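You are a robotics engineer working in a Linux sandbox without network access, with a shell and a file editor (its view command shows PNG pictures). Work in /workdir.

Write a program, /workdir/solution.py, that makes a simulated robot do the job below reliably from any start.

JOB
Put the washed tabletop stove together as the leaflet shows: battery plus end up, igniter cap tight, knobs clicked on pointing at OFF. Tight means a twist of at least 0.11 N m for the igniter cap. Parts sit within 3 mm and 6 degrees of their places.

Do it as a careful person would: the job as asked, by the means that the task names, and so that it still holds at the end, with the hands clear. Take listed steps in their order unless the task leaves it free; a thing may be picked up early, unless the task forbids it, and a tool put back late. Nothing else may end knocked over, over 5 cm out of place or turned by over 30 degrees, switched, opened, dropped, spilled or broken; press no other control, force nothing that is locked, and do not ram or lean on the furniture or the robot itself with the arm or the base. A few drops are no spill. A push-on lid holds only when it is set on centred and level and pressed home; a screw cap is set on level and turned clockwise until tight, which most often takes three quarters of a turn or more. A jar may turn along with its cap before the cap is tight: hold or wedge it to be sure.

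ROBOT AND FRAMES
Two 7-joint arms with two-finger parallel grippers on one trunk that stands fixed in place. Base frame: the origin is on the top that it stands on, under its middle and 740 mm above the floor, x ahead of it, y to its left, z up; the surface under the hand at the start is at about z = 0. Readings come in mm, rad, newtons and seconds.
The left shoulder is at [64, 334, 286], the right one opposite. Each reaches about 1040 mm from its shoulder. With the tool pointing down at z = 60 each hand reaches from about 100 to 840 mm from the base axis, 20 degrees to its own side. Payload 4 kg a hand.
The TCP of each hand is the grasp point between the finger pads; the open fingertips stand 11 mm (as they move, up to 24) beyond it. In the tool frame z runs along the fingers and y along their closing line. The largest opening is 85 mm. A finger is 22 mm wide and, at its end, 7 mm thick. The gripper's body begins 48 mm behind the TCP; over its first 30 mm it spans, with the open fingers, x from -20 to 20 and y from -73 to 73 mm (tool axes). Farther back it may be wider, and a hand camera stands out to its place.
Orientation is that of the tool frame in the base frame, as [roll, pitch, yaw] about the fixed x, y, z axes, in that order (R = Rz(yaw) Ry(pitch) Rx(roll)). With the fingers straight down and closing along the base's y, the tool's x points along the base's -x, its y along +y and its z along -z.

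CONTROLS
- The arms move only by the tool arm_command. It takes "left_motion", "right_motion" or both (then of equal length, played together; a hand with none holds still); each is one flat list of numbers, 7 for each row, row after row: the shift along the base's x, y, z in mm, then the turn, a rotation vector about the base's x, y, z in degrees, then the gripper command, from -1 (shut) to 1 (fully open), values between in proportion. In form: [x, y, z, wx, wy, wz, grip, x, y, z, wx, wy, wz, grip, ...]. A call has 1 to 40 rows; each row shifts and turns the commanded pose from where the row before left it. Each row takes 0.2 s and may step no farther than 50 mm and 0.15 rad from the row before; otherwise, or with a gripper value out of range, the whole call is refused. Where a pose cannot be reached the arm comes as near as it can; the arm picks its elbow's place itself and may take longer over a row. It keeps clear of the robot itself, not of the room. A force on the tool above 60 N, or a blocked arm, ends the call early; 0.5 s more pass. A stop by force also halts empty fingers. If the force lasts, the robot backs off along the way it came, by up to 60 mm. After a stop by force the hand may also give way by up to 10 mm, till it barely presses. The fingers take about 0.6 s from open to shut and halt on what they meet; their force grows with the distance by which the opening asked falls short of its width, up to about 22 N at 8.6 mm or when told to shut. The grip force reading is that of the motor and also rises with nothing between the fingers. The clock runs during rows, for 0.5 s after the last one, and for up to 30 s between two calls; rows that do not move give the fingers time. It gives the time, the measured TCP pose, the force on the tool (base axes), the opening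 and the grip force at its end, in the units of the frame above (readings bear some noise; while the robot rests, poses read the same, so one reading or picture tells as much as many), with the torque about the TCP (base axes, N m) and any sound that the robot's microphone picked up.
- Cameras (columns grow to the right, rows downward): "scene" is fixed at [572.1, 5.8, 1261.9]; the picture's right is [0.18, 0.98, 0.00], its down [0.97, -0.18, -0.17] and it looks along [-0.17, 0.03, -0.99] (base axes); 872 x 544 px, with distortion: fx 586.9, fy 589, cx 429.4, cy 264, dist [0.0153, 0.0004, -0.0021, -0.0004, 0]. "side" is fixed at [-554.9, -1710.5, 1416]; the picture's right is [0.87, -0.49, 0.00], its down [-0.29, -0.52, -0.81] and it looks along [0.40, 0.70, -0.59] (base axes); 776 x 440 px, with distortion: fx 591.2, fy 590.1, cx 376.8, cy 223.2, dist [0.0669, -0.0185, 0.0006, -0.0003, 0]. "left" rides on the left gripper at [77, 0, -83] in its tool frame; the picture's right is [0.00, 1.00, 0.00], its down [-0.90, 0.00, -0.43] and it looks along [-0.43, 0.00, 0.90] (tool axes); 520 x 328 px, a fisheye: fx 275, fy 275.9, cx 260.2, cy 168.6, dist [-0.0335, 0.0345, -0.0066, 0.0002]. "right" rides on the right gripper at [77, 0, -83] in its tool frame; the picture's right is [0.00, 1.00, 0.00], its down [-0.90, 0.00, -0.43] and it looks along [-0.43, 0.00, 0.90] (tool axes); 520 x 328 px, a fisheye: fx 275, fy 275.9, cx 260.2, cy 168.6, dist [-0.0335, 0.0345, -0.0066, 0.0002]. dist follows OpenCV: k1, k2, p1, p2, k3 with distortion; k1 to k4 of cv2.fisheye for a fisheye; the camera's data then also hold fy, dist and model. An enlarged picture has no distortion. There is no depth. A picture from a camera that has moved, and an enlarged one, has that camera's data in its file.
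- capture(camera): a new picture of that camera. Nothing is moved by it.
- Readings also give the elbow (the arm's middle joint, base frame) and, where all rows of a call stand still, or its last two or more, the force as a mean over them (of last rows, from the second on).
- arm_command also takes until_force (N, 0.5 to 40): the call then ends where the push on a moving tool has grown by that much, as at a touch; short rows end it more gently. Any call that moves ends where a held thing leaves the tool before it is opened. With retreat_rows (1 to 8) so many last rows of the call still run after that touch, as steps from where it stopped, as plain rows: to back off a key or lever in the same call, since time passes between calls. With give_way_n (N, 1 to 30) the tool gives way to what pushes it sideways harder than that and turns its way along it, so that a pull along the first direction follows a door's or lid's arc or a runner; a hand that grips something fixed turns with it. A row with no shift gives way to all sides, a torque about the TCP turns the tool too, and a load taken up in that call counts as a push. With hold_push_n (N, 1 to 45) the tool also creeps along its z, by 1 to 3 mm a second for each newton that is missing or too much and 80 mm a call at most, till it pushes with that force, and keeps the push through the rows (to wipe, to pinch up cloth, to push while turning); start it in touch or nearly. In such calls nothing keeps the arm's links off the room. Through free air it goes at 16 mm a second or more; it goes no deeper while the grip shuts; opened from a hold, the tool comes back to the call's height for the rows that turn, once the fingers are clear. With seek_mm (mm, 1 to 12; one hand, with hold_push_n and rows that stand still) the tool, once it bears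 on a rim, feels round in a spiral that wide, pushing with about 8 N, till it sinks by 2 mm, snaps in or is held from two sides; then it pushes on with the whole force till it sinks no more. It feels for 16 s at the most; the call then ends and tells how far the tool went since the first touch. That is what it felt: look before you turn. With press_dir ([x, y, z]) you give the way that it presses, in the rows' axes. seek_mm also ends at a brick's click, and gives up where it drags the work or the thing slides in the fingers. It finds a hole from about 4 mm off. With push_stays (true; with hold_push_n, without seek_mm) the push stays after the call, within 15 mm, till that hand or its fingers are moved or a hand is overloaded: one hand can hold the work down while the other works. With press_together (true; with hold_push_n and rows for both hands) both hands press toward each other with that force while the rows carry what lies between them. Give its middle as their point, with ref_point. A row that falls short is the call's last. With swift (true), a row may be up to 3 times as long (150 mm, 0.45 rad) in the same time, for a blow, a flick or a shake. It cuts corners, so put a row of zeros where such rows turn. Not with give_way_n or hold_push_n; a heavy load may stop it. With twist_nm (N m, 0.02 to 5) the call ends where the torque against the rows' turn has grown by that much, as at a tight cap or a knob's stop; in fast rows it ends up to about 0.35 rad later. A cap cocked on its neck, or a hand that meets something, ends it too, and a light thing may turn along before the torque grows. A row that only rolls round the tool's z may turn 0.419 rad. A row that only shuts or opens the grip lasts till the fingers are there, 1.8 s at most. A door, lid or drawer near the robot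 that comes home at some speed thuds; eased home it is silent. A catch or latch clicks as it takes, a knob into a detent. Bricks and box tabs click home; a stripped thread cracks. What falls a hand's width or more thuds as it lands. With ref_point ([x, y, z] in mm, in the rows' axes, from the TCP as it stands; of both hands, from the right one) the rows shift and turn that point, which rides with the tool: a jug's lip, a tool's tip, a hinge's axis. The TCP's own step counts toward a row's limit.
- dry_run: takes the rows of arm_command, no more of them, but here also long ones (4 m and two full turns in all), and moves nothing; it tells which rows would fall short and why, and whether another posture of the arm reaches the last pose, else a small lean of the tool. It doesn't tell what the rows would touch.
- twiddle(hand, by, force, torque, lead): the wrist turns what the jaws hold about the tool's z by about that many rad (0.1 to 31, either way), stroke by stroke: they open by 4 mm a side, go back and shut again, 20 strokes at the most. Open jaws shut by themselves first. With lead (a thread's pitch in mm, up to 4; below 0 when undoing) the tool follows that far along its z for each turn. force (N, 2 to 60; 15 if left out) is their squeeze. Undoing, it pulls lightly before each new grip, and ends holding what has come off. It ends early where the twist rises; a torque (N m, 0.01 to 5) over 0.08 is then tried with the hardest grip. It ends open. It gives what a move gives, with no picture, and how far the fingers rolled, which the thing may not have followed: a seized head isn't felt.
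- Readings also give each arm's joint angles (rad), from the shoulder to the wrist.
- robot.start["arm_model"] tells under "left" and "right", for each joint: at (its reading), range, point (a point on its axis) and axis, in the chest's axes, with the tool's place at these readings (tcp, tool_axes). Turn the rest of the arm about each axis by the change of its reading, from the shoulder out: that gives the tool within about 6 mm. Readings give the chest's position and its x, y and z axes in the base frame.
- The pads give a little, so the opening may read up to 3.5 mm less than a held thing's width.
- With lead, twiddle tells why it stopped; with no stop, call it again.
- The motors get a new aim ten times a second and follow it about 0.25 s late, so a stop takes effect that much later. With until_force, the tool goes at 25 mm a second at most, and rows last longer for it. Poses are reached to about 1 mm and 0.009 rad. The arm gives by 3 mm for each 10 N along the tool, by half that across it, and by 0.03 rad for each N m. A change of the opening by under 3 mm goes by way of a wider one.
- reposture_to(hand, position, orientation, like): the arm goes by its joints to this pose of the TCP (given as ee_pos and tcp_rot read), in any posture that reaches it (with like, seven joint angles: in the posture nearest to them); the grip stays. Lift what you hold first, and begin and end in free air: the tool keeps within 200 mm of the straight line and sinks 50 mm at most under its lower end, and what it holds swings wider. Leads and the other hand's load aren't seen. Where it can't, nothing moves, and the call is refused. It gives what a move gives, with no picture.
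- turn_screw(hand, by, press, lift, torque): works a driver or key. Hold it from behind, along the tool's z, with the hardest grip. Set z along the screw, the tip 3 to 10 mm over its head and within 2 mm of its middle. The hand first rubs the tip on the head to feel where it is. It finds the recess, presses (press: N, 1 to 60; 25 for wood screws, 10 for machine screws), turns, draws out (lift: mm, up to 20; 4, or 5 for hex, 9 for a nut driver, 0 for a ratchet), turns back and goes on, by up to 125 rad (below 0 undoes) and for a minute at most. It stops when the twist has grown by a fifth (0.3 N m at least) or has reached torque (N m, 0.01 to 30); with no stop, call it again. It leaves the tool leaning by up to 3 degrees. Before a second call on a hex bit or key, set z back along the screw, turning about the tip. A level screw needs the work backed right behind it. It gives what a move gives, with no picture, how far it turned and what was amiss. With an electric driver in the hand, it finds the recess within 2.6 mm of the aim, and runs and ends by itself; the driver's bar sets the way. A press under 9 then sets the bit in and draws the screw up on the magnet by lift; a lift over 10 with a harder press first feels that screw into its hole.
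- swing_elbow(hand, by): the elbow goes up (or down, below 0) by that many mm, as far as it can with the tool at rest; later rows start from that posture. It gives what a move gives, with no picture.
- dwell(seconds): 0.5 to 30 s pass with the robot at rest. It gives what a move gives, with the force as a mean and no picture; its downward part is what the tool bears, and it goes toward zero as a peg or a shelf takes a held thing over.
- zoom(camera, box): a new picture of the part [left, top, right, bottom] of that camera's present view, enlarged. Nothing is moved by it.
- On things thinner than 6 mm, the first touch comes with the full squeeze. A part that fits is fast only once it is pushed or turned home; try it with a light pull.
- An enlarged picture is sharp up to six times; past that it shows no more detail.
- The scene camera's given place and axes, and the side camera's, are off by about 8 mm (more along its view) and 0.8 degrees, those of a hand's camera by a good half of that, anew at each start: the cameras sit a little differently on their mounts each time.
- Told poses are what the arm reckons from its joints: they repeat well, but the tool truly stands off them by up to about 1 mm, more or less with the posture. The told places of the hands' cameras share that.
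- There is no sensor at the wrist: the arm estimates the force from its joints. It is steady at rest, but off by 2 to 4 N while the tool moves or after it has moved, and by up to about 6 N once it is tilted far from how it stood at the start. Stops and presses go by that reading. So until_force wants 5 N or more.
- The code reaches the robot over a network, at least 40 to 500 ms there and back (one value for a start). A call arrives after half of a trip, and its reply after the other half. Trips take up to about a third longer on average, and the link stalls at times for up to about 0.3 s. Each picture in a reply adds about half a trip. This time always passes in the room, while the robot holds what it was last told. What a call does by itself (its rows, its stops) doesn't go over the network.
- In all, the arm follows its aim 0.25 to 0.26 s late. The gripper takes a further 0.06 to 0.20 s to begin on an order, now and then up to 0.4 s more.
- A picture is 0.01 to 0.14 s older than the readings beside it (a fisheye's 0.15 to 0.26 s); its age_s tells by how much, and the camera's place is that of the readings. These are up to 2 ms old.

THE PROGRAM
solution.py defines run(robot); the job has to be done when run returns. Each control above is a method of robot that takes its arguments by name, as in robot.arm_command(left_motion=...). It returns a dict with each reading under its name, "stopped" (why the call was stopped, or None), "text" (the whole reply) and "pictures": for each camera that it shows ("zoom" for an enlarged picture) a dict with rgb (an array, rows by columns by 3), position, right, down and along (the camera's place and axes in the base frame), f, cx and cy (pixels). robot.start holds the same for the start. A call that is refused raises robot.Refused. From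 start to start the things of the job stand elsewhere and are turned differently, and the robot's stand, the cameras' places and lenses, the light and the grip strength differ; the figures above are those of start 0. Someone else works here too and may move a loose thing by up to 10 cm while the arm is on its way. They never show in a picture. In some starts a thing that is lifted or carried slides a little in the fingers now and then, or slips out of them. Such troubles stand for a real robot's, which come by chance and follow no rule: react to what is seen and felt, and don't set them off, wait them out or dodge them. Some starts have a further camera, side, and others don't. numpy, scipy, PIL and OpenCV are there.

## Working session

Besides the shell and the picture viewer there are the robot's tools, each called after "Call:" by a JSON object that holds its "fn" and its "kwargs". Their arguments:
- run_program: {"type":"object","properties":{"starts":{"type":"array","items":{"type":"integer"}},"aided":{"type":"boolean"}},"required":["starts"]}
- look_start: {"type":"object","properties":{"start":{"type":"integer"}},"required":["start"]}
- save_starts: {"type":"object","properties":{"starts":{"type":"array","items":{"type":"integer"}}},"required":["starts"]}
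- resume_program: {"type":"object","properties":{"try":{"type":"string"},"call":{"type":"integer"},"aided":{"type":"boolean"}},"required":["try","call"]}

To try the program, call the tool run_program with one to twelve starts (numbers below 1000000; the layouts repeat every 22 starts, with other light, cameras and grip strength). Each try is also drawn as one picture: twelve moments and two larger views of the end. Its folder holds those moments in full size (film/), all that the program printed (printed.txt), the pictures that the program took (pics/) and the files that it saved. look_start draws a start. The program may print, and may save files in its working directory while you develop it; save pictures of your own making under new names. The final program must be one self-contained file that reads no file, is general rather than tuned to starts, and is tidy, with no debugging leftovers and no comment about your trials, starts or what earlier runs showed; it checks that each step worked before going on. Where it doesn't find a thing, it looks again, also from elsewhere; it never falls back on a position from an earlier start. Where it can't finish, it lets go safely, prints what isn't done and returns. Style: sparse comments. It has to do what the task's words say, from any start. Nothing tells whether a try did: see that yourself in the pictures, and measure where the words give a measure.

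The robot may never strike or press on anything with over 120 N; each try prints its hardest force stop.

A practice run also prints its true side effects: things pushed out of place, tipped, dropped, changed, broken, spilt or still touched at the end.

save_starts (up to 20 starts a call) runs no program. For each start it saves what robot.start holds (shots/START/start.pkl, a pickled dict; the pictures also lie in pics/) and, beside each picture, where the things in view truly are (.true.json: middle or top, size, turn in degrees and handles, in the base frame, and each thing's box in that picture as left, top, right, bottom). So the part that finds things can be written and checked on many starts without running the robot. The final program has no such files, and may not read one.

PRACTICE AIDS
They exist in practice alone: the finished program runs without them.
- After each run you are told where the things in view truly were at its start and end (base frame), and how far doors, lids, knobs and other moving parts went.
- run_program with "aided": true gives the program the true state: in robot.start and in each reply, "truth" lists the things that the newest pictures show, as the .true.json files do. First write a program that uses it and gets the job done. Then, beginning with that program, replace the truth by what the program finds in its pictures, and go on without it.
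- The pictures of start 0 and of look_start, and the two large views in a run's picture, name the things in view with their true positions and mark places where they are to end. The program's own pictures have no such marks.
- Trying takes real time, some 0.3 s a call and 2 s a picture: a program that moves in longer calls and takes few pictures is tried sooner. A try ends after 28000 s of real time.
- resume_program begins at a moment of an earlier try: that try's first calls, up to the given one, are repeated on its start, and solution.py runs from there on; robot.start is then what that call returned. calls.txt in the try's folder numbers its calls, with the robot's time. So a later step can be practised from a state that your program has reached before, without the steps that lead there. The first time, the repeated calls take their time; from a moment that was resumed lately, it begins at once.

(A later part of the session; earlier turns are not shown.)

Call:
{"fn": "run_program", "kwargs": {"starts": [202,203,204,205,206,207,208,209,210,211,212]}}

```text
start 202: the program ran to its end; ended at 787 s after 359 calls; force stops 0; side effects: none; picture: runs/037_start202/film.png
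truly, at the start (base frame, mm): tabletop stove middle [280.0, -87.0, 46.0], turned 1.0 degrees; drip pan middle [289.0, 333.0, 8.0], turned 165.0 degrees; burner head middle [169.0, -585.0, 13.0], turned -44.0 degrees; flame ring middle [276.0, -481.0, 7.0], turned 25.0 degrees; burner cap middle [265.0, -325.0, 6.0], turned -89.0 degrees; pan support middle [269.0, 169.0, 30.0], turned 91.0 degrees; knob bezel middle [200.0, -489.0, 5.0], turned -94.0 degrees; drip pan middle [474.0, 356.0, 8.0], turned 4.0 degrees; burner head middle [455.0, -343.0, 13.0], turned 29.0 degrees; flame ring middle [183.0, -391.0, 7.0], turned -121.0 degrees; burner cap middle [368.0, -463.0, 6.0], turned 60.0 degrees; pan support middle [587.0, 170.0, 30.0], turned -85.0 degrees; knob bezel middle [10.0, -641.0, 5.0], turned -73.0 degrees; wok ring middle [575.0, -530.0, 20.0], turned 173.0 degrees; battery middle [312.0, -687.0, 7.0], turned -53.0 degrees; stove knob middle [279.0, -591.0, 14.0], turned -25.0 degrees
truly, at the end (base frame, mm): tabletop stove middle [280.0, -87.0, 46.0], turned 1.0 degrees; drip pan middle [174.0, -60.0, 76.0], turned 49.0 degrees; burner head middle [385.0, -55.0, 86.0], turned 2.0 degrees; flame ring middle [175.0, -60.0, 100.0], turned 117.0 degrees; burner cap middle [385.0, -56.0, 106.0], turned -55.0 degrees; pan support middle [175.0, -60.0, 98.0], turned -178.0 degrees; knob bezel middle [388.0, -175.0, 73.0], turned -18.0 degrees; drip pan middle [385.0, -55.0, 76.0], turned -71.0 degrees; burner head middle [174.0, -60.0, 86.0], turned 1.0 degrees; flame ring middle [385.0, -55.0, 100.0], turned -45.0 degrees; burner cap middle [175.0, -60.0, 106.0], turned 151.0 degrees; pan support middle [385.0, -56.0, 98.0], turned -179.0 degrees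; knob bezel middle [177.0, -180.0, 73.0], turned 92.0 degrees; wok ring middle [176.0, -61.0, 140.0], turned 2.0 degrees; battery middle [282.0, -178.0, 77.0], turned -85.0 degrees; stove knob middle [177.0, -180.0, 91.0], turned 2.0 degrees
Trying again: stopped in row 11 (right hand): the held thing left the tool; the commanded pose is now the measured one.
Trying again: no hand can get at the burner cap.

start 203: the program ran to its end; ended at 830 s after 381 calls; force stops 0; side effects: none; picture: runs/037_start203/film.png
truly, at the start (base frame, mm): tabletop stove middle [338.0, 30.0, 46.0], turned -91.0 degrees; drip pan middle [242.0, 573.0, 8.0], turned -58.0 degrees; burner head middle [127.0, -116.0, 13.0], turned -5.0 degrees; flame ring middle [227.0, -248.0, 7.0], turned -24.0 degrees; burner cap middle [404.0, -252.0, 6.0], turned -94.0 degrees; pan support middle [251.0, 379.0, 30.0], turned -179.0 degrees; knob bezel middle [437.0, -521.0, 5.0], turned 6.0 degrees; drip pan middle [450.0, 532.0, 8.0], turned -17.0 degrees; burner head middle [138.0, -247.0, 13.0], turned 27.0 degrees; flame ring middle [62.0, -450.0, 7.0], turned -86.0 degrees; burner cap middle [391.0, -347.0, 6.0], turned -90.0 degrees; pan support middle [438.0, 337.0, 30.0], turned -86.0 degrees; knob bezel middle [173.0, -535.0, 5.0], turned -60.0 degrees; wok ring middle [516.0, -325.0, 20.0], turned -3.0 degrees; battery middle [290.0, -408.0, 25.0], turned -8.0 degrees; stove knob middle [209.0, -453.0, 14.0], turned 167.0 degrees
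truly, at the end (base frame, mm): tabletop stove middle [338.0, 30.0, 46.0], turned -91.0 degrees; drip pan middle [370.0, 135.0, 76.0], turned -130.0 degrees; burner head middle [371.0, 135.0, 86.0], turned -91.0 degrees; flame ring middle [371.0, 135.0, 100.0], turned 18.0 degrees; burner cap middle [370.0, 135.0, 106.0], turned -50.0 degrees; pan support middle [370.0, 135.0, 98.0], turned 89.0 degrees; knob bezel middle [250.0, 138.0, 73.0], turned 80.0 degrees; drip pan middle [365.0, -76.0, 76.0], turned -154.0 degrees; burner head middle [366.0, -75.0, 86.0], turned -91.0 degrees; flame ring middle [366.0, -75.0, 100.0], turned 48.0 degrees; burner cap middle [365.0, -75.0, 106.0], turned -45.0 degrees; pan support middle [366.0, -76.0, 98.0], turned -91.0 degrees; knob bezel middle [246.0, -73.0, 73.0], turned 59.0 degrees; wok ring middle [371.0, 135.0, 140.0], turned -1.0 degrees; battery middle [248.0, 33.0, 77.0], turned 65.0 degrees; stove knob middle [250.0, 137.0, 91.0], turned -92.0 degrees
Trying again: stopped in row 7 (left hand): the held thing left the tool; the commanded pose is now the measured one.

start 204: the program ran to its end; ended at 748 s after 368 calls; force stops 0; side effects: none; picture: runs/037_start204/film.png
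truly, at the start (base frame, mm): tabletop stove middle [364.0, 230.0, 46.0], turned -89.0 degrees; drip pan middle [226.0, 721.0, 8.0], turned -140.0 degrees; burner head middle [158.0, 50.0, 13.0], turned -74.0 degrees; flame ring middle [470.0, -118.0, 7.0], turned 107.0 degrees; burner cap middle [404.0, -33.0, 6.0], turned -65.0 degrees; pan support middle [162.0, 542.0, 30.0], turned -89.0 degrees; knob bezel middle [124.0, -236.0, 5.0], turned -11.0 degrees; drip pan middle [457.0, 717.0, 8.0], turned 150.0 degrees; burner head middle [91.0, -64.0, 13.0], turned 67.0 degrees; flame ring middle [493.0, -320.0, 7.0], turned -101.0 degrees; burner cap middle [255.0, -40.0, 6.0], turned 149.0 degrees; pan support middle [432.0, 535.0, 30.0], turned -87.0 degrees; knob bezel middle [229.0, -202.0, 5.0], turned -16.0 degrees; wok ring middle [600.0, -148.0, 20.0], turned 177.0 degrees; battery middle [549.0, -254.0, 25.0], turned 119.0 degrees; stove knob middle [286.0, -273.0, 14.0], turned -57.0 degrees
truly, at the end (base frame, mm): tabletop stove middle [364.0, 230.0, 46.0], turned -89.0 degrees; drip pan middle [395.0, 125.0, 76.0], turned 130.0 degrees; burner head middle [393.0, 336.0, 86.0], turned -89.0 degrees; flame ring middle [393.0, 336.0, 100.0], turned -177.0 degrees; burner cap middle [397.0, 125.0, 106.0], turned -48.0 degrees; pan support middle [393.0, 335.0, 98.0], turned -179.0 degrees; knob bezel middle [276.0, 123.0, 73.0], turned -84.0 degrees; drip pan middle [393.0, 335.0, 76.0], turned 92.0 degrees; burner head middle [396.0, 125.0, 86.0], turned -89.0 degrees; flame ring middle [396.0, 126.0, 100.0], turned -44.0 degrees; burner cap middle [393.0, 336.0, 106.0], turned -149.0 degrees; pan support middle [396.0, 125.0, 98.0], turned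 -179.0 degrees; knob bezel middle [273.0, 334.0, 73.0], turned 99.0 degrees; wok ring middle [395.0, 335.0, 140.0], turned 1.0 degrees; battery middle [274.0, 229.0, 77.0], turned 178.0 degrees; stove knob middle [272.0, 334.0, 91.0], turned -89.0 degrees
Trying again: the fingers missed the flame ring.

start 205: the program ran to its end; ended at 747 s after 355 calls; force stops 0; side effects: none; picture: runs/037_start205/film.png
truly, at the start (base frame, mm): tabletop stove middle [274.0, 158.0, 46.0], turned -85.0 degrees; drip pan middle [182.0, 659.0, 8.0], turned -85.0 degrees; burner head middle [6.0, -94.0, 13.0], turned 61.0 degrees; flame ring middle [249.0, -123.0, 7.0], turned -95.0 degrees; burner cap middle [340.0, -128.0, 6.0], turned -88.0 degrees; pan support middle [183.0, 488.0, 30.0], turned -106.0 degrees; knob bezel middle [161.0, -157.0, 5.0], turned 175.0 degrees; drip pan middle [402.0, 660.0, 8.0], turned 41.0 degrees; burner head middle [75.0, -189.0, 13.0], turned -51.0 degrees; flame ring middle [45.0, 97.0, 7.0], turned 8.0 degrees; burner cap middle [339.0, -201.0, 6.0], turned -83.0 degrees; pan support middle [453.0, 480.0, 30.0], turned -89.0 degrees; knob bezel middle [325.0, -344.0, 5.0], turned -3.0 degrees; wok ring middle [477.0, -273.0, 20.0], turned -63.0 degrees; battery middle [277.0, -314.0, 25.0], turned -13.0 degrees; stove knob middle [154.0, -242.0, 14.0], turned -73.0 degrees
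truly, at the end (base frame, mm): tabletop stove middle [274.0, 158.0, 46.0], turned -85.0 degrees; drip pan middle [295.0, 265.0, 76.0], turned -139.0 degrees; burner head middle [314.0, 56.0, 86.0], turned -85.0 degrees; flame ring middle [297.0, 265.0, 100.0], turned -45.0 degrees; burner cap middle [297.0, 265.0, 106.0], turned -38.0 degrees; pan support middle [296.0, 265.0, 98.0], turned -175.0 degrees; knob bezel middle [194.0, 47.0, 73.0], turned 177.0 degrees; drip pan middle [314.0, 55.0, 76.0], turned -44.0 degrees; burner head middle [296.0, 265.0, 86.0], turned -85.0 degrees; flame ring middle [314.0, 56.0, 100.0], turned 12.0 degrees; burner cap middle [314.0, 55.0, 106.0], turned -64.0 degrees; pan support middle [314.0, 55.0, 98.0], turned -175.0 degrees; knob bezel middle [176.0, 256.0, 73.0], turned -28.0 degrees; wok ring middle [296.0, 265.0, 140.0], turned -85.0 degrees; battery middle [185.0, 151.0, 77.0], turned 68.0 degrees; stove knob middle [176.0, 256.0, 91.0], turned -85.0 degrees

start 206: the program ran to its end; ended at 702 s after 342 calls; force stops 0; side effects: none; picture: runs/037_start206/film.png
truly, at the start (base frame, mm): tabletop stove middle [349.0, 220.0, 46.0], turned -90.0 degrees; drip pan middle [145.0, 725.0, 8.0], turned -125.0 degrees; burner head middle [30.0, -99.0, 13.0], turned 107.0 degrees; flame ring middle [254.0, -303.0, 7.0], turned 87.0 degrees; burner cap middle [390.0, -40.0, 6.0], turned -175.0 degrees; pan support middle [129.0, 486.0, 30.0], turned -176.0 degrees; knob bezel middle [173.0, 23.0, 5.0], turned 27.0 degrees; drip pan middle [443.0, 723.0, 8.0], turned -57.0 degrees; burner head middle [173.0, -117.0, 13.0], turned 40.0 degrees; flame ring middle [479.0, -298.0, 7.0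], turned 15.0 degrees; burner cap middle [312.0, -155.0, 6.0], turned -71.0 degrees; pan support middle [369.0, 529.0, 30.0], turned -101.0 degrees; knob bezel middle [132.0, -212.0, 5.0], turned 82.0 degrees; wok ring middle [620.0, -132.0, 20.0], turned 7.0 degrees; battery middle [491.0, -64.0, 25.0], turned -128.0 degrees; stove knob middle [390.0, -121.0, 14.0], turned 14.0 degrees
truly, at the end (base frame, mm): tabletop stove middle [349.0, 220.0, 46.0], turned -90.0 degrees; drip pan middle [379.0, 325.0, 76.0], turned 176.0 degrees; burner head middle [379.0, 114.0, 86.0], turned -90.0 degrees; flame ring middle [378.0, 325.0, 100.0], turned 161.0 degrees; burner cap middle [378.0, 325.0, 106.0], turned -115.0 degrees; pan support middle [379.0, 325.0, 98.0], turned -180.0 degrees; knob bezel middle [259.0, 325.0, 73.0], turned 11.0 degrees; drip pan middle [379.0, 115.0, 76.0], turned -131.0 degrees; burner head middle [379.0, 325.0, 86.0], turned -90.0 degrees; flame ring middle [379.0, 114.0, 100.0], turned 75.0 degrees; burner cap middle [378.0, 115.0, 106.0], turned -42.0 degrees; pan support middle [379.0, 115.0, 98.0], turned -180.0 degrees; knob bezel middle [259.0, 114.0, 73.0], turned 6.0 degrees; wok ring middle [379.0, 324.0, 140.0], turned 180.0 degrees; battery middle [259.0, 220.0, 77.0], turned -83.0 degrees; stove knob middle [259.0, 325.0, 91.0], turned -90.0 degrees

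start 207: the program ran to its end; ended at 745 s after 342 calls; force stops 0; side effects: none; picture: runs/037_start207/film.png
truly, at the start (base frame, mm): tabletop stove middle [294.0, 122.0, 46.0], turned -92.0 degrees; drip pan middle [166.0, 618.0, 8.0], turned -10.0 degrees; burner head middle [90.0, -105.0, 13.0], turned -17.0 degrees; flame ring middle [330.0, -156.0, 7.0], turned -107.0 degrees; burner cap middle [432.0, -149.0, 6.0], turned 140.0 degrees; pan support middle [184.0, 447.0, 30.0], turned -92.0 degrees; knob bezel middle [273.0, -424.0, 5.0], turned -73.0 degrees; drip pan middle [404.0, 621.0, 8.0], turned -156.0 degrees; burner head middle [210.0, -170.0, 13.0], turned 78.0 degrees; flame ring middle [219.0, -265.0, 7.0], turned -93.0 degrees; burner cap middle [443.0, -242.0, 6.0], turned -92.0 degrees; pan support middle [427.0, 431.0, 30.0], turned -173.0 degrees; knob bezel middle [38.0, -206.0, 5.0], turned -55.0 degrees; wok ring middle [577.0, -245.0, 20.0], turned -174.0 degrees; battery middle [399.0, -303.0, 25.0], turned -130.0 degrees; stove knob middle [294.0, -258.0, 14.0], turned -51.0 degrees
truly, at the end (base frame, mm): tabletop stove middle [294.0, 122.0, 46.0], turned -92.0 degrees; drip pan middle [328.0, 226.0, 76.0], turned -70.0 degrees; burner head middle [328.0, 226.0, 86.0], turned -92.0 degrees; flame ring middle [328.0, 226.0, 100.0], turned -63.0 degrees; burner cap middle [328.0, 226.0, 106.0], turned 154.0 degrees; pan support middle [329.0, 226.0, 98.0], turned 178.0 degrees; knob bezel middle [208.0, 231.0, 73.0], turned -15.0 degrees; drip pan middle [320.0, 16.0, 76.0], turned 74.0 degrees; burner head middle [320.0, 17.0, 86.0], turned -92.0 degrees; flame ring middle [320.0, 17.0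, 100.0], turned -47.0 degrees; burner cap middle [320.0, 17.0, 106.0], turned -48.0 degrees; pan support middle [321.0, 17.0, 98.0], turned 88.0 degrees; knob bezel middle [200.0, 20.0, 73.0], turned -147.0 degrees; wok ring middle [328.0, 226.0, 140.0], turned -92.0 degrees; battery middle [204.0, 126.0, 77.0], turned -60.0 degrees; stove knob middle [200.0, 21.0, 91.0], turned -91.0 degrees
Trying again: stopped in row 10 (left hand): the held thing left the tool; the commanded pose is now the measured one.

start 208: the program ran to its end; ended at 911 s after 411 calls; force stops 0; side effects: none; picture: runs/037_start208/film.png
truly, at the start (base frame, mm): tabletop stove middle [327.0, 215.0, 46.0], turned -90.0 degrees; drip pan middle [214.0, 710.0, 8.0], turned 124.0 degrees; burner head middle [154.0, 256.0, 13.0], turned 5.0 degrees; flame ring middle [217.0, -58.0, 7.0], turned -99.0 degrees; burner cap middle [315.0, -60.0, 6.0], turned 8.0 degrees; pan support middle [111.0, 501.0, 30.0], turned 90.0 degrees; knob bezel middle [179.0, -305.0, 5.0], turned -100.0 degrees; drip pan middle [479.0, 732.0, 8.0], turned -172.0 degrees; burner head middle [149.0, 156.0, 13.0], turned -100.0 degrees; flame ring middle [290.0, -140.0, 7.0], turned -69.0 degrees; burner cap middle [380.0, -155.0, 6.0], turned 95.0 degrees; pan support middle [437.0, 546.0, 30.0], turned 105.0 degrees; knob bezel middle [504.0, -282.0, 5.0], turned 15.0 degrees; wok ring middle [565.0, -111.0, 20.0], turned 174.0 degrees; battery middle [261.0, -308.0, 25.0], turned 97.0 degrees; stove knob middle [235.0, -230.0, 14.0], turned -5.0 degrees
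truly, at the end (base frame, mm): tabletop stove middle [327.0, 215.0, 46.0], turned -90.0 degrees; drip pan middle [358.0, 321.0, 76.0], turned 52.0 degrees; burner head middle [357.0, 110.0, 86.0], turned -90.0 degrees; flame ring middle [357.0, 320.0, 100.0], turned -23.0 degrees; burner cap middle [357.0, 320.0, 106.0], turned 68.0 degrees; pan support middle [357.0, 321.0, 98.0], turned 90.0 degrees; knob bezel middle [237.0, 111.0, 73.0], turned -69.0 degrees; drip pan middle [357.0, 110.0, 76.0], turned 114.0 degrees; burner head middle [358.0, 320.0, 86.0], turned -90.0 degrees; flame ring middle [358.0, 110.0, 100.0], turned -39.0 degrees; burner cap middle [357.0, 110.0, 106.0], turned 125.0 degrees; pan support middle [357.0, 110.0, 98.0], turned 0.0 degrees; knob bezel middle [237.0, 321.0, 73.0], turned 37.0 degrees; wok ring middle [357.0, 320.0, 140.0], turned 0.0 degrees; battery middle [237.0, 215.0, 77.0], turned 98.0 degrees; stove knob middle [237.0, 110.0, 91.0], turned -90.0 degrees
Trying again: stopped in row 7 (left hand): the held thing left the tool; the commanded pose is now the measured one.
Trying again: stopped in row 8 (left hand): the held thing left the tool; the commanded pose is now the measured one.
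Trying again: the bezel does not go down onto its seat.

start 209: the program ran to its end; ended at 722 s after 334 calls; force stops 0; side effects: none; picture: runs/037_start209/film.png
truly, at the start (base frame, mm): tabletop stove middle [354.0, 10.0, 46.0], turned -93.0 degrees; drip pan middle [199.0, 520.0, 8.0], turned 24.0 degrees; burner head middle [131.0, -454.0, 13.0], turned -125.0 degrees; flame ring middle [77.0, 68.0, 7.0], turned 18.0 degrees; burner cap middle [310.0, -275.0, 6.0], turned 19.0 degrees; pan support middle [213.0, 332.0, 30.0], turned -76.0 degrees; knob bezel middle [391.0, -520.0, 5.0], turned 28.0 degrees; drip pan middle [444.0, 534.0, 8.0], turned -144.0 degrees; burner head middle [161.0, -208.0, 13.0], turned -27.0 degrees; flame ring middle [403.0, -282.0, 7.0], turned -179.0 degrees; burner cap middle [378.0, -360.0, 6.0], turned -18.0 degrees; pan support middle [472.0, 343.0, 30.0], turned -77.0 degrees; knob bezel middle [207.0, -370.0, 5.0], turned 130.0 degrees; wok ring middle [590.0, -359.0, 20.0], turned -127.0 degrees; battery middle [304.0, -369.0, 25.0], turned -87.0 degrees; stove knob middle [299.0, -424.0, 14.0], turned -112.0 degrees
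truly, at the end (base frame, mm): tabletop stove middle [354.0, 10.0, 46.0], turned -93.0 degrees; drip pan middle [389.0, 113.0, 76.0], turned -52.0 degrees; burner head middle [379.0, -95.0, 86.0], turned -94.0 degrees; flame ring middle [379.0, -95.0, 100.0], turned 16.0 degrees; burner cap middle [379.0, -96.0, 106.0], turned 46.0 degrees; pan support middle [390.0, 114.0, 98.0], turned -92.0 degrees; knob bezel middle [270.0, 119.0, 73.0], turned 101.0 degrees; drip pan middle [379.0, -96.0, 76.0], turned 78.0 degrees; burner head middle [389.0, 114.0, 86.0], turned -93.0 degrees; flame ring middle [390.0, 113.0, 100.0], turned -122.0 degrees; burner cap middle [390.0, 114.0, 106.0], turned 39.0 degrees; pan support middle [379.0, -96.0, 98.0], turned -93.0 degrees; knob bezel middle [260.0, -90.0, 73.0], turned -157.0 degrees; wok ring middle [390.0, 114.0, 140.0], turned -2.0 degrees; battery middle [264.0, 16.0, 77.0], turned -17.0 degrees; stove knob middle [259.0, -90.0, 91.0], turned -92.0 degrees

start 210: the program ran to its end; ended at 668 s after 321 calls; force stops 0; side effects: none; picture: runs/037_start210/film.png
truly, at the start (base frame, mm): tabletop stove middle [310.0, 224.0, 46.0], turned -86.0 degrees; drip pan middle [239.0, 750.0, 8.0], turned -55.0 degrees; burner head middle [222.0, -190.0, 13.0], turned -17.0 degrees; flame ring middle [118.0, -101.0, 7.0], turned -63.0 degrees; burner cap middle [345.0, -49.0, 6.0], turned -104.0 degrees; pan support middle [224.0, 564.0, 30.0], turned -95.0 degrees; knob bezel middle [243.0, -115.0, 5.0], turned -84.0 degrees; drip pan middle [513.0, 709.0, 8.0], turned -94.0 degrees; burner head middle [150.0, -297.0, 13.0], turned -77.0 degrees; flame ring middle [40.0, -231.0,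 7.0], turned 78.0 degrees; burner cap middle [422.0, -149.0, 6.0], turned -116.0 degrees; pan support middle [423.0, 547.0, 30.0], turned -94.0 degrees; knob bezel middle [541.0, -286.0, 5.0], turned 139.0 degrees; wok ring middle [579.0, -116.0, 20.0], turned 3.0 degrees; battery middle [423.0, -245.0, 25.0], turned -133.0 degrees; stove knob middle [322.0, -187.0, 14.0], turned -91.0 degrees
truly, at the end (base frame, mm): tabletop stove middle [310.0, 224.0, 46.0], turned -86.0 degrees; drip pan middle [332.0, 330.0, 76.0], turned -79.0 degrees; burner head middle [333.0, 331.0, 86.0], turned -85.0 degrees; flame ring middle [333.0, 331.0, 100.0], turned 1.0 degrees; burner cap middle [333.0, 331.0, 106.0], turned -41.0 degrees; pan support middle [333.0, 331.0, 98.0], turned -176.0 degrees; knob bezel middle [229.0, 112.0, 73.0], turned -66.0 degrees; drip pan middle [348.0, 122.0, 76.0], turned -164.0 degrees; burner head middle [348.0, 122.0, 86.0], turned -86.0 degrees; flame ring middle [348.0, 122.0, 100.0], turned 6.0 degrees; burner cap middle [348.0, 122.0, 106.0], turned -82.0 degrees; pan support middle [349.0, 122.0, 98.0], turned -176.0 degrees; knob bezel middle [212.0, 323.0, 73.0], turned 173.0 degrees; wok ring middle [333.0, 331.0, 140.0], turned -176.0 degrees; battery middle [221.0, 218.0, 77.0], turned -73.0 degrees; stove knob middle [213.0, 322.0, 91.0], turned -86.0 degrees

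start 211: the program ran to its end; ended at 808 s after 336 calls; force stops 0; side effects: none; picture: runs/037_start211/film.png
truly, at the start (base frame, mm): tabletop stove middle [355.0, 211.0, 46.0], turned -90.0 degrees; drip pan middle [178.0, 743.0, 8.0], turned -18.0 degrees; burner head middle [13.0, -150.0, 13.0], turned 47.0 degrees; flame ring middle [174.0, -64.0, 7.0], turned -18.0 degrees; burner cap middle [332.0, -69.0, 6.0], turned -88.0 degrees; pan support middle [223.0, 566.0, 30.0], turned -98.0 degrees; knob bezel middle [259.0, -67.0, 5.0], turned 107.0 degrees; drip pan middle [504.0, 737.0, 8.0], turned 169.0 degrees; burner head middle [451.0, -361.0, 13.0], turned -163.0 degrees; flame ring middle [88.0, 175.0, 7.0], turned -38.0 degrees; burner cap middle [433.0, -63.0, 6.0], turned -66.0 degrees; pan support middle [475.0, 559.0, 30.0], turned 164.0 degrees; knob bezel middle [580.0, -207.0, 5.0], turned -90.0 degrees; wok ring middle [554.0, -83.0, 20.0], turned 91.0 degrees; battery middle [416.0, -179.0, 25.0], turned 130.0 degrees; stove knob middle [296.0, -159.0, 14.0], turned -152.0 degrees
truly, at the end (base frame, mm): tabletop stove middle [355.0, 211.0, 46.0], turned -90.0 degrees; drip pan middle [385.0, 315.0, 76.0], turned -76.0 degrees; burner head middle [385.0, 315.0, 86.0], turned -90.0 degrees; flame ring middle [385.0, 315.0, 100.0], turned 58.0 degrees; burner cap middle [385.0, 106.0, 106.0], turned -57.0 degrees; pan support middle [386.0, 316.0, 98.0], turned -180.0 degrees; knob bezel middle [265.0, 316.0, 73.0], turned 127.0 degrees; drip pan middle [386.0, 105.0, 76.0], turned 96.0 degrees; burner head middle [386.0, 106.0, 86.0], turned -89.0 degrees; flame ring middle [386.0, 106.0, 100.0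], turned 38.0 degrees; burner cap middle [385.0, 315.0, 106.0], turned -21.0 degrees; pan support middle [386.0, 104.0, 98.0], turned 90.0 degrees; knob bezel middle [266.0, 106.0, 73.0], turned -98.0 degrees; wok ring middle [385.0, 316.0, 140.0], turned -89.0 degrees; battery middle [266.0, 211.0, 77.0], turned 175.0 degrees; stove knob middle [265.0, 315.0, 91.0], turned -90.0 degrees

start 212: the program ran to its end; ended at 1026 s after 439 calls; force stops 0; side effects: none; picture: runs/037_start212/film.png
truly, at the start (base frame, mm): tabletop stove middle [328.0, 195.0, 46.0], turned -89.0 degrees; drip pan middle [119.0, 694.0, 8.0], turned 47.0 degrees; burner head middle [122.0, 176.0, 13.0], turned -164.0 degrees; flame ring middle [286.0, -289.0, 7.0], turned -104.0 degrees; burner cap middle [401.0, -60.0, 6.0], turned -91.0 degrees; pan support middle [197.0, 507.0, 30.0], turned -179.0 degrees; knob bezel middle [489.0, -264.0, 5.0], turned -178.0 degrees; drip pan middle [450.0, 716.0, 8.0], turned 177.0 degrees; burner head middle [113.0, 84.0, 13.0], turned 60.0 degrees; flame ring middle [271.0, -104.0, 7.0], turned -110.0 degrees; burner cap middle [383.0, -147.0, 6.0], turned -119.0 degrees; pan support middle [412.0, 535.0, 30.0], turned -80.0 degrees; knob bezel middle [36.0, -111.0, 5.0], turned -89.0 degrees; wok ring middle [572.0, -119.0, 20.0], turned 144.0 degrees; battery middle [387.0, -273.0, 7.0], turned 27.0 degrees; stove knob middle [145.0, -216.0, 14.0], turned 174.0 degrees
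truly, at the end (base frame, mm): tabletop stove middle [328.0, 195.0, 46.0], turned -89.0 degrees; drip pan middle [357.0, 300.0, 76.0], turned -27.0 degrees; burner head middle [357.0, 300.0, 86.0], turned -89.0 degrees; flame ring middle [361.0, 90.0, 100.0], turned -60.0 degrees; burner cap middle [357.0, 300.0, 106.0], turned -29.0 degrees; pan support middle [357.0, 301.0, 98.0], turned 91.0 degrees; knob bezel middle [236.0, 299.0, 73.0], turned -157.0 degrees; drip pan middle [361.0, 90.0, 76.0], turned 72.0 degrees; burner head middle [360.0, 90.0, 86.0], turned -89.0 degrees; flame ring middle [357.0, 300.0, 100.0], turned -13.0 degrees; burner cap middle [360.0, 91.0, 106.0], turned -88.0 degrees; pan support middle [361.0, 90.0, 98.0], turned -179.0 degrees; knob bezel middle [240.0, 89.0, 73.0], turned -36.0 degrees; wok ring middle [358.0, 301.0, 140.0], turned 1.0 degrees; battery middle [238.0, 194.0, 77.0], turned -74.0 degrees; stove knob middle [240.0, 89.0, 91.0], turned -89.0 degrees
Trying again: the fingers missed the drip pan.
Trying again: stopped in row 9 (left hand): the held thing left the tool; the commanded pose is now the measured one.
Trying again: stopped in row 1 (left hand): the held thing left the tool; the commanded pose is now the measured one.
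```

```bash
cd /workdir; ls runs/037_start202 runs/037_start202/film; python3 -c "
import cv2;print(cv2.imread('runs/037_start202/film.png').shape)"; grep -H "is_seated.*wok" runs/0{26,34,35}_*/log.txt | sed 's/runs.//;s/.log.txt//' | cut -c1-150; grep -H "sight_load.*wok" runs/0{26,34,35}_*/log.txt | sed 's/runs.//;s/.log.txt//' | cut -c1-140; cat dev/fe.py
```

```text
runs/037_start202:
calls.txt
film
film.png
pics
printed.txt
solution.py

runs/037_start202/film:
00_0s.png
01_23s.png
02_69s.png
03_99s.png
04_123s.png
05_159s.png
06_222s.png
07_279s.png
08_362s.png
09_451s.png
10_680s.png
11_787s.png
(1000, 1280, 3)
026_start69:196   350 is_seated True wok ring sc 0.83 off [ 4.  -0.9  0.4 -0.1  0.4  0.2] TRUE d[ 0.  -0.3  0.4] y-90.0 t0 z[120.0, 160.0] #49
026_start72:204   348 is_seated True wok ring sc 0.75 off [ 0.2 -0.6  0.1  0.2  0.5  0.3] TRUE d[-0.9  0.7  0.1] y1.0 t0 z[120.0, 160.0] #55
026_start73:227   517 is_seated True wok ring sc 0.76 off [-0.2 -0.2  0.3  0.3  0.3  0.2] TRUE d[-0.1 -0.3  0.3] y-85.0 t0 z[120.0, 160.0] #56
026_start76:208   378 is_seated True wok ring sc 0.69 off [-0.2 -0.6  0.2 -0.   0.5  0.2] TRUE d[ 0.2 -0.8  0.2] y0.0 t0 z[120.0, 160.0] #49
026_start78:193   345 is_seated True wok ring sc 0.78 off [ 0.6 -0.7 -0.1 -0.2  0.3  0.2] TRUE d[-0.3 -0.7 -0.1] y-175.0 t0 z[120.0, 160.0] #45
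026_start80:204   350 is_seated True wok ring sc 0.76 off [-0.4 -0.5 -0.   0.   0.4  2.2] TRUE d[ 0.4  0.3 -0. ] y3.0 t0 z[120.0, 160.0] #51
026_start84:247   540 is_seated True wok ring sc 0.81 off [ 1.  -0.5 -0.2 -0.1  0.4  1.7] TRUE d[-0.1  0.2 -0.2] y-3.0 t0 z[120.0, 160.0] #63
026_start92:228   537 is_seated True wok ring sc 0.76 off [ 0.7 -1.9  0.2 -0.2 -0.1  1.8] TRUE d[-0.6 -0.4  0.2] y3.0 t0 z[120.0, 160.0] #61
034_start119:219   404 is_seated True wok ring sc 0.80 off [-0.4 -0.6  0.1  0.5  0.3 -0.1] TRUE d[-0.9 -0.6  0.1] y-92.0 t0 z[120.0, 160.0] #62
034_start145:203   400 is_seated True wok ring sc 0.80 off [ 0.6 -0.5  0.3 -0.2  0.4 -0. ] TRUE d[-0.5  0.3  0.3] y-90.0 t0 z[120.0, 160.0] #47
034_start156:200   358 is_seated True wok ring sc 0.83 off [-0.1  0.4  0.2  0.2  0.2  0.4] TRUE d[-1.5  0.1  0.2] y-175.0 t0 z[120.0, 160.0] #46
034_start191:211   401 is_seated True wok ring sc 0.76 off [ 0.4 -0.9 -0.1 -0.3  0.1  0.2] TRUE d[-0.2 -0.5 -0.1] y1.0 t0 z[120.0, 160.0] #55
034_start197:248   561 is_seated True wok ring sc 0.74 off [ 1.3  0.2  0.2  0.4  0.4 -0. ] TRUE d[-0.4 -0.1  0.2] y-174.0 t0 z[120.0, 160.0] #72
034_start89:234   438 is_seated True wok ring sc 0.72 off [0.  0.7 0.2 0.  0.5 0.1] TRUE d[-0.4  0.1  0.2] y4.0 t0 z[120.0, 160.0] #62
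035_start104:239   453 is_seated True wok ring sc 0.83 off [ 0.7 -1.1 -0.1  0.3  0.3  0. ] TRUE d[-0.7  0.7 -0.1] y92.0 t0 z[120.0, 160.0] #65
035_start104:394   836 is_seated True wok ring sc 0.88 off [ 1.1 -1.2  0.3 -0.1  0.   0. ] TRUE d[-0.4  0.7  0.3] y92.0 t0 z[120.0, 160.0] #88
035_start129:206   381 is_seated True wok ring sc 0.68 off [ 0.7  0.1  0.   0.3 -0.1  0.3] TRUE d[-0.2 -0.2  0. ] y-88.0 t0 z[120.0, 160.0] #54
035_start129:369   766 is_seated True wok ring sc 0.69 off [0.6 0.3 0.3 0.2 0.1 0.1] TRUE d[-0.2  0.1  0.3] y-88.0 t0 z[120.0, 160.0] #88
035_start148:214   486 is_seated True wok ring sc 0.80 off [ 0.1  0.3  0.4  0.3  0.4 -0.1] TRUE d[ 0.  -0.   0.4] y92.0 t0 z[120.0, 160.0] #53
035_start148:385   957 is_seated True wok ring sc 0.73 off [ 0.3  0.1  0.2  0.2  0.2 -0.3] TRUE d[ 0.3 -0.2  0.2] y92.0 t0 z[120.0, 160.0] #78
035_start158:220   419 is_seated True wok ring sc 0.80 off [ 0.4 -0.5  0.  -0.3  0.   0.1] TRUE d[-0.6  0.2  0. ] y1.0 t0 z[120.0, 160.0] #55
035_start158:357   770 is_seated True wok ring sc 0.67 off [ 0.6 -0.2  0.1  0.4 -0.2  0. ] TRUE d[-0.5  0.3  0.1] y1.0 t0 z[120.0, 160.0] #76
035_start188:205   430 is_seated True wok ring sc 0.78 off [-0.5 -0.1  0.2 -0.   0.3  0.3] TRUE d[ 0.2 -0.5  0.2] y-175.0 t0 z[120.0, 160.0] #53
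035_start200:203   421 is_seated True wok ring sc 0.79 off [ 1.6 -2.1  0.1  0.3  0.1 -1.1] TRUE d[ 1.6 -0.5  0.1] y-176.0 t0 z[120.0, 160.0] #50
035_start200:322   744 is_seated True wok ring sc 0.76 off [ 1.1 -2.2  0.4 -0.1  0.1 -1.1] TRUE d[ 1.1 -0.4  0.4] y-176.0 t0 z[120.0, 160.0] #69
035_start201:206   383 is_seated True wok ring sc 0.79 off [ 0.  -0.6  0.3 -0.1  0.4  0.2] TRUE d[0.1 0.  0.3] y-90.0 t0 z[120.0, 160.0] #48
026_start69:191   344 sight_load  wok ring sc 0.46 t0.1 slid [-1.3  0.3  6.4 -0.6 -0.7 -0.5] TRUE d[ 0.  -1.2 -1.5] y-90.0 t3 z[147.0, 196.0
026_start72:199   342 sight_load  wok ring sc 0.61 t1.0 slid [-0.   0.6  1.8 -1.2 -0.   0.3] TRUE d[ 0.   0.6 -0.2] y0.0 t2 z[151.0, 196.0] 
026_start73:222   507 sight_load  wok ring sc 0.55 t0.8 slid [-0.1  0.9  1.9 -1.5 -0.3  0. ] TRUE d[-0.2 -0.  -0.1] y-85.0 t1 z[152.0, 196.0
026_start76:203   372 sight_load  wok ring sc 0.59 t0.9 slid [-0.1  1.   1.6 -1.2 -0.1 -0.3] TRUE d[-0.1 -0.7  0.3] y0.0 t2 z[152.0, 196.0] 
026_start78:188   338 sight_load  wok ring sc 0.59 t0.2 slid [ 0.   0.5  1.1 -0.1 -0.1  0.4] TRUE d[ 0.7 -0.   0.2] y-176.0 t0 z[154.0, 195.
026_start80:193   333 sight_load  wok ring sc 0.57 t0.1 slid [-0.3  0.2  2.2 -0.4 -0.2 -0.4] TRUE d[-0.4  0.4 -1.4] y4.0 t1 z[152.0, 196.0] 
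026_start80:198   339 sight_load  wok ring sc 0.50 t0.5 slid [-0.2  0.6 -0.3 -0.5 -0.8 -0.1] TRUE d[-0.3  0.2  1. ] y4.0 t1 z[155.0, 198.0] 
026_start84:237   523 sight_load  wok ring sc 0.53 t0.6 slid [-0.3  0.6  2.3 -0.8 -0.2 -0. ] TRUE d[-0.6 -0.  -0. ] y-1.0 t1 z[152.0, 196.0]
026_start84:242   531 sight_load  wok ring sc 0.61 t0.6 slid [-0.1  0.6  1.2 -0.4  0.3 -1.8] TRUE d[ 0.2 -0.3  0.5] y-1.0 t0 z[156.0, 196.0]
026_start92:223   529 sight_load  wok ring sc 0.53 t0.9 slid [-0.   0.6  0.7 -0.8 -0.2 -0.7] TRUE d[-0.2 -0.3  0.6] y4.0 t1 z[153.0, 196.0] 
034_start119:214   397 sight_load  wok ring sc 0.65 t1.3 slid [-0.2  0.8  2.  -1.5  0.1 -0. ] TRUE d[-1.2  0.3  0.3] y-92.0 t2 z[151.0, 197.
034_start145:198   392 sight_load  wok ring sc 0.62 t1.2 slid [-0.3  0.3  2.8 -1.2  0.3 -0.4] TRUE d[-0.2  0.  -0.4] y-90.0 t2 z[150.0, 196.
034_start156:195   352 sight_load  wok ring sc 0.55 t0.9 slid [-0.4  0.9  2.2 -1.   0.  -0.3] TRUE d[-1.4  0.8  0.1] y-175.0 t2 z[151.0, 196
034_start191:206   393 sight_load  wok ring sc 0.54 t1.1 slid [-0.1  1.   2.7 -1.7 -0.2  0.5] TRUE d[-0.2  0.1 -0.2] y1.0 t2 z[150.0, 196.0]
034_start197:243   553 sight_load  wok ring sc 0.57 t0.6 slid [ 0.2  0.8  1.9 -1.4  0.   0.4] TRUE d[-0.2  0.2  1.1] y-175.0 t1 z[152.0, 195
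034_start89:229   431 sight_load  wok ring sc 0.58 t0.5 slid [-0.4  0.2  3.1  0.6 -0.4  0.9] TRUE d[-0.9  0.2 -0.5] y3.0 t1 z[152.0, 196.0] 
035_start104:234   445 sight_load  wok ring sc 0.59 t0.7 slid [-0.3  0.   3.8 -1.2 -0.2  0.1] TRUE d[-0.8  0.5 -1.7] y92.0 t2 z[151.0, 196.0
035_start129:201   374 sight_load  wok ring sc 0.56 t1.1 slid [-0.5  0.8  1.9 -1.2  0.  -0.5] TRUE d[-0.5 -0.6 -0.2] y-88.0 t2 z[151.0, 196.
035_start148:209   477 sight_load  wok ring sc 0.59 t0.6 slid [-0.   0.7  1.2 -0.8 -0.   1. ] TRUE d[-0.1  0.4  0.8] y91.0 t1 z[152.0, 196.0
035_start158:215   411 sight_load  wok ring sc 0.59 t0.8 slid [-0.5  0.6  0.8 -0.7 -0.4 -0.6] TRUE d[-0.6 -0.7  0.4] y2.0 t1 z[152.0, 196.0]
035_start188:200   422 sight_load  wok ring sc 0.63 t0.4 slid [-0.2  0.8  0.3 -0.7  0.1 -0.1] TRUE d[ 0.6 -0.7  1.1] y-176.0 t1 z[153.0, 196
035_start200:198   413 sight_load  wok ring sc 0.48 t1.9 slid [-0.8  0.2  5.7 -1.1 -1.7 -0. ] TRUE d[ 1.  -0.3 -2.2] y-176.0 t3 z[148.0, 198
035_start201:201   376 sight_load  wok ring sc 0.64 t0.3 slid [-0.5  0.3  0.8 -0.3 -0.4 -0.5] TRUE d[-0.5  0.3 -0.3] y-90.0 t1 z[153.0, 195.
import sys,glob,re,numpy as np
np.set_printoptions(precision=1,suppress=True)
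res={}
for d in [d for a in sys.argv[1:] for d in sorted(glob.glob(f'/workdir/runs/{a}*'))]:
    log=open(d+'/log.txt').read();v=lambda s:np.array(s.split(),float)[:2]
    e=[(m[1],v(m[2])-v(m[3])) for m in re.finditer(r'is_seated True (.*) sc \S+ off \[(.*?)\] TRUE d\[(.*?)\]',log)]
    ref=np.mean([x for k,x in e if k in('burner head','battery','bezel','knob')]+[-v(re.search(r'calibrate .*TRUE d\[(.*?)\]',log)[1])],0)
    for k,x in e: res.setdefault(k,[]).append(np.linalg.norm(x-ref))
for k,x in res.items(): print(k,len(x),'rms %.2f'%np.sqrt(np.mean(np.square(x))),np.sort(x)[-4:])
```

View /workdir/runs/037_start202/film.png

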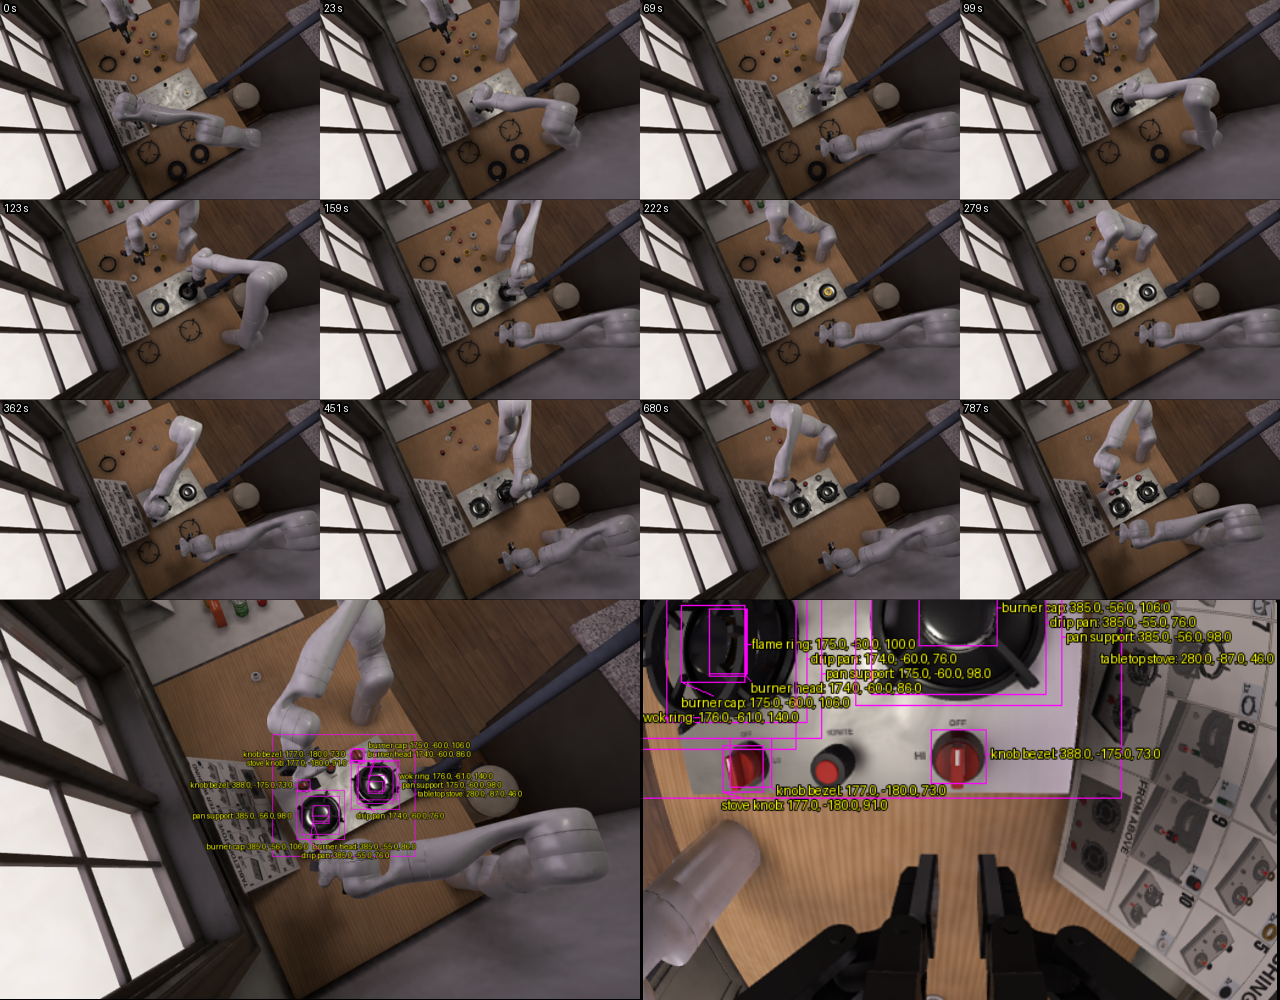

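```bash
cd /workdir; cat > dev/ends.py <<'E'
import cv2,glob,sys,numpy as np
ims=[]
for d in sorted(glob.glob(f'/workdir/runs/{sys.argv[1]}_*')):
    im=cv2.resize(cv2.imread(d+'/film.png')[600:,640:],(512,320),interpolation=cv2.INTER_AREA);cv2.putText(im,d.split('_')[-1],(4,312),0,.7,(0,255,0),2);ims.append(im)
while len(ims)%3: ims.append(0*ims[0])
cv2.imwrite('/workdir/pics/ends.png',np.vstack([np.hstack(ims[i:i+3]) for i in range(0,len(ims),3)]))
E
python3 dev/ends.py 037; python3 dev/fe.py 026 034 035; head -c 1500 runs/037_start202/calls.txt; echo; grep -n -i "twiddle" runs/037_start202/calls.txt | cut -c1-300; cat runs/037_start202/printed.txt
```

```text
drip pan 48 rms 0.90 [1.4 1.7 2.  2.3]
burner head 47 rms 0.80 [1.2 1.8 2.  2.1]
flame ring 46 rms 1.11 [1.7 1.7 2.3 2.5]
burner cap 64 rms 0.97 [1.6 1.7 1.8 2. ]
pan support 58 rms 1.16 [2.1 2.1 2.7 2.8]
wok ring 26 rms 1.16 [1.8 1.9 2.  2.7]
battery 21 rms 0.68 [0.9 1.  1.1 1.3]
bezel 42 rms 0.76 [1.2 1.3 1.3 1.4]
knob 21 rms 0.61 [0.9 1.  1.  1.4]
1 0.2 s zoom
2 0.4 s zoom
3 5.0 s zoom
4 5.5 s zoom
5 9.5 s zoom
6 11.9 s zoom
7 14.4 s zoom
8 16.4 s zoom
9 18.3 s zoom
10 23.5 s arm_command
11 23.6 s zoom
12 27.2 s arm_command
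13 27.4 s zoom
14 30.8 s arm_command
15 30.9 s zoom
16 34.8 s arm_command
17 34.8 s zoom
18 35.8 s zoom
19 38.7 s zoom
20 40.6 s zoom
21 46.8 s arm_command
22 55.4 s arm_command
23 56.3 s arm_command
24 56.4 s zoom
25 60.0 s arm_command
26 60.1 s zoom
27 63.6 s arm_command
28 63.7 s zoom
29 67.7 s arm_command
30 67.8 s zoom
31 68.8 s zoom
32 78.5 s arm_command
33 79.9 s arm_command
34 81.7 s arm_command
35 81.8 s zoom
36 82.9 s arm_command
37 85.6 s arm_command
38 87.2 s arm_command
39 88.4 s arm_command
40 89.4 s arm_command
41 93.1 s arm_command
42 93.2 s zoom
43 95.0 s arm_command
44 97.2 s arm_command
45 99.0 s arm_command
46 100.6 s arm_command
47 100.7 s zoom
48 104.6 s arm_command
49 109.0 s arm_command
50 109.0 s zoom
51 110.2 s arm_command
52 112.9 s arm_command
53 114.5 s arm_command
54 115.5 s arm_command
55 116.5 s arm_command
56 121.2 s arm_command
57 121.3 s zoom
58 123.2 s arm_command
59 125.4 s arm_command
60 126.4 s arm_command
61 128.0 s arm_command
62 128.1 s zoom
63 132.5 s arm_command
64 133.5 s arm_command
65 137.2 s arm_command
66 137.3 s zoom
67 138.4 s arm_command
68 140.8 s arm_command
69 142.8 s arm_command
70 144.5 s arm_command
71 145.5 s arm_command
72 149.5 s arm_command
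73 149.6 s zoom
74 151.9 s arm_command
75 154.2 s arm_command
76 155.2 s arm_command
77 156.8 s arm
252:252 581.3 s twiddle
253:253 606.4 s twiddle
Trying again: stopped in row 11 (right hand): the held thing left the tool; the commanded pose is now the measured one.
Trying again: no hand can get at the burner cap.
```

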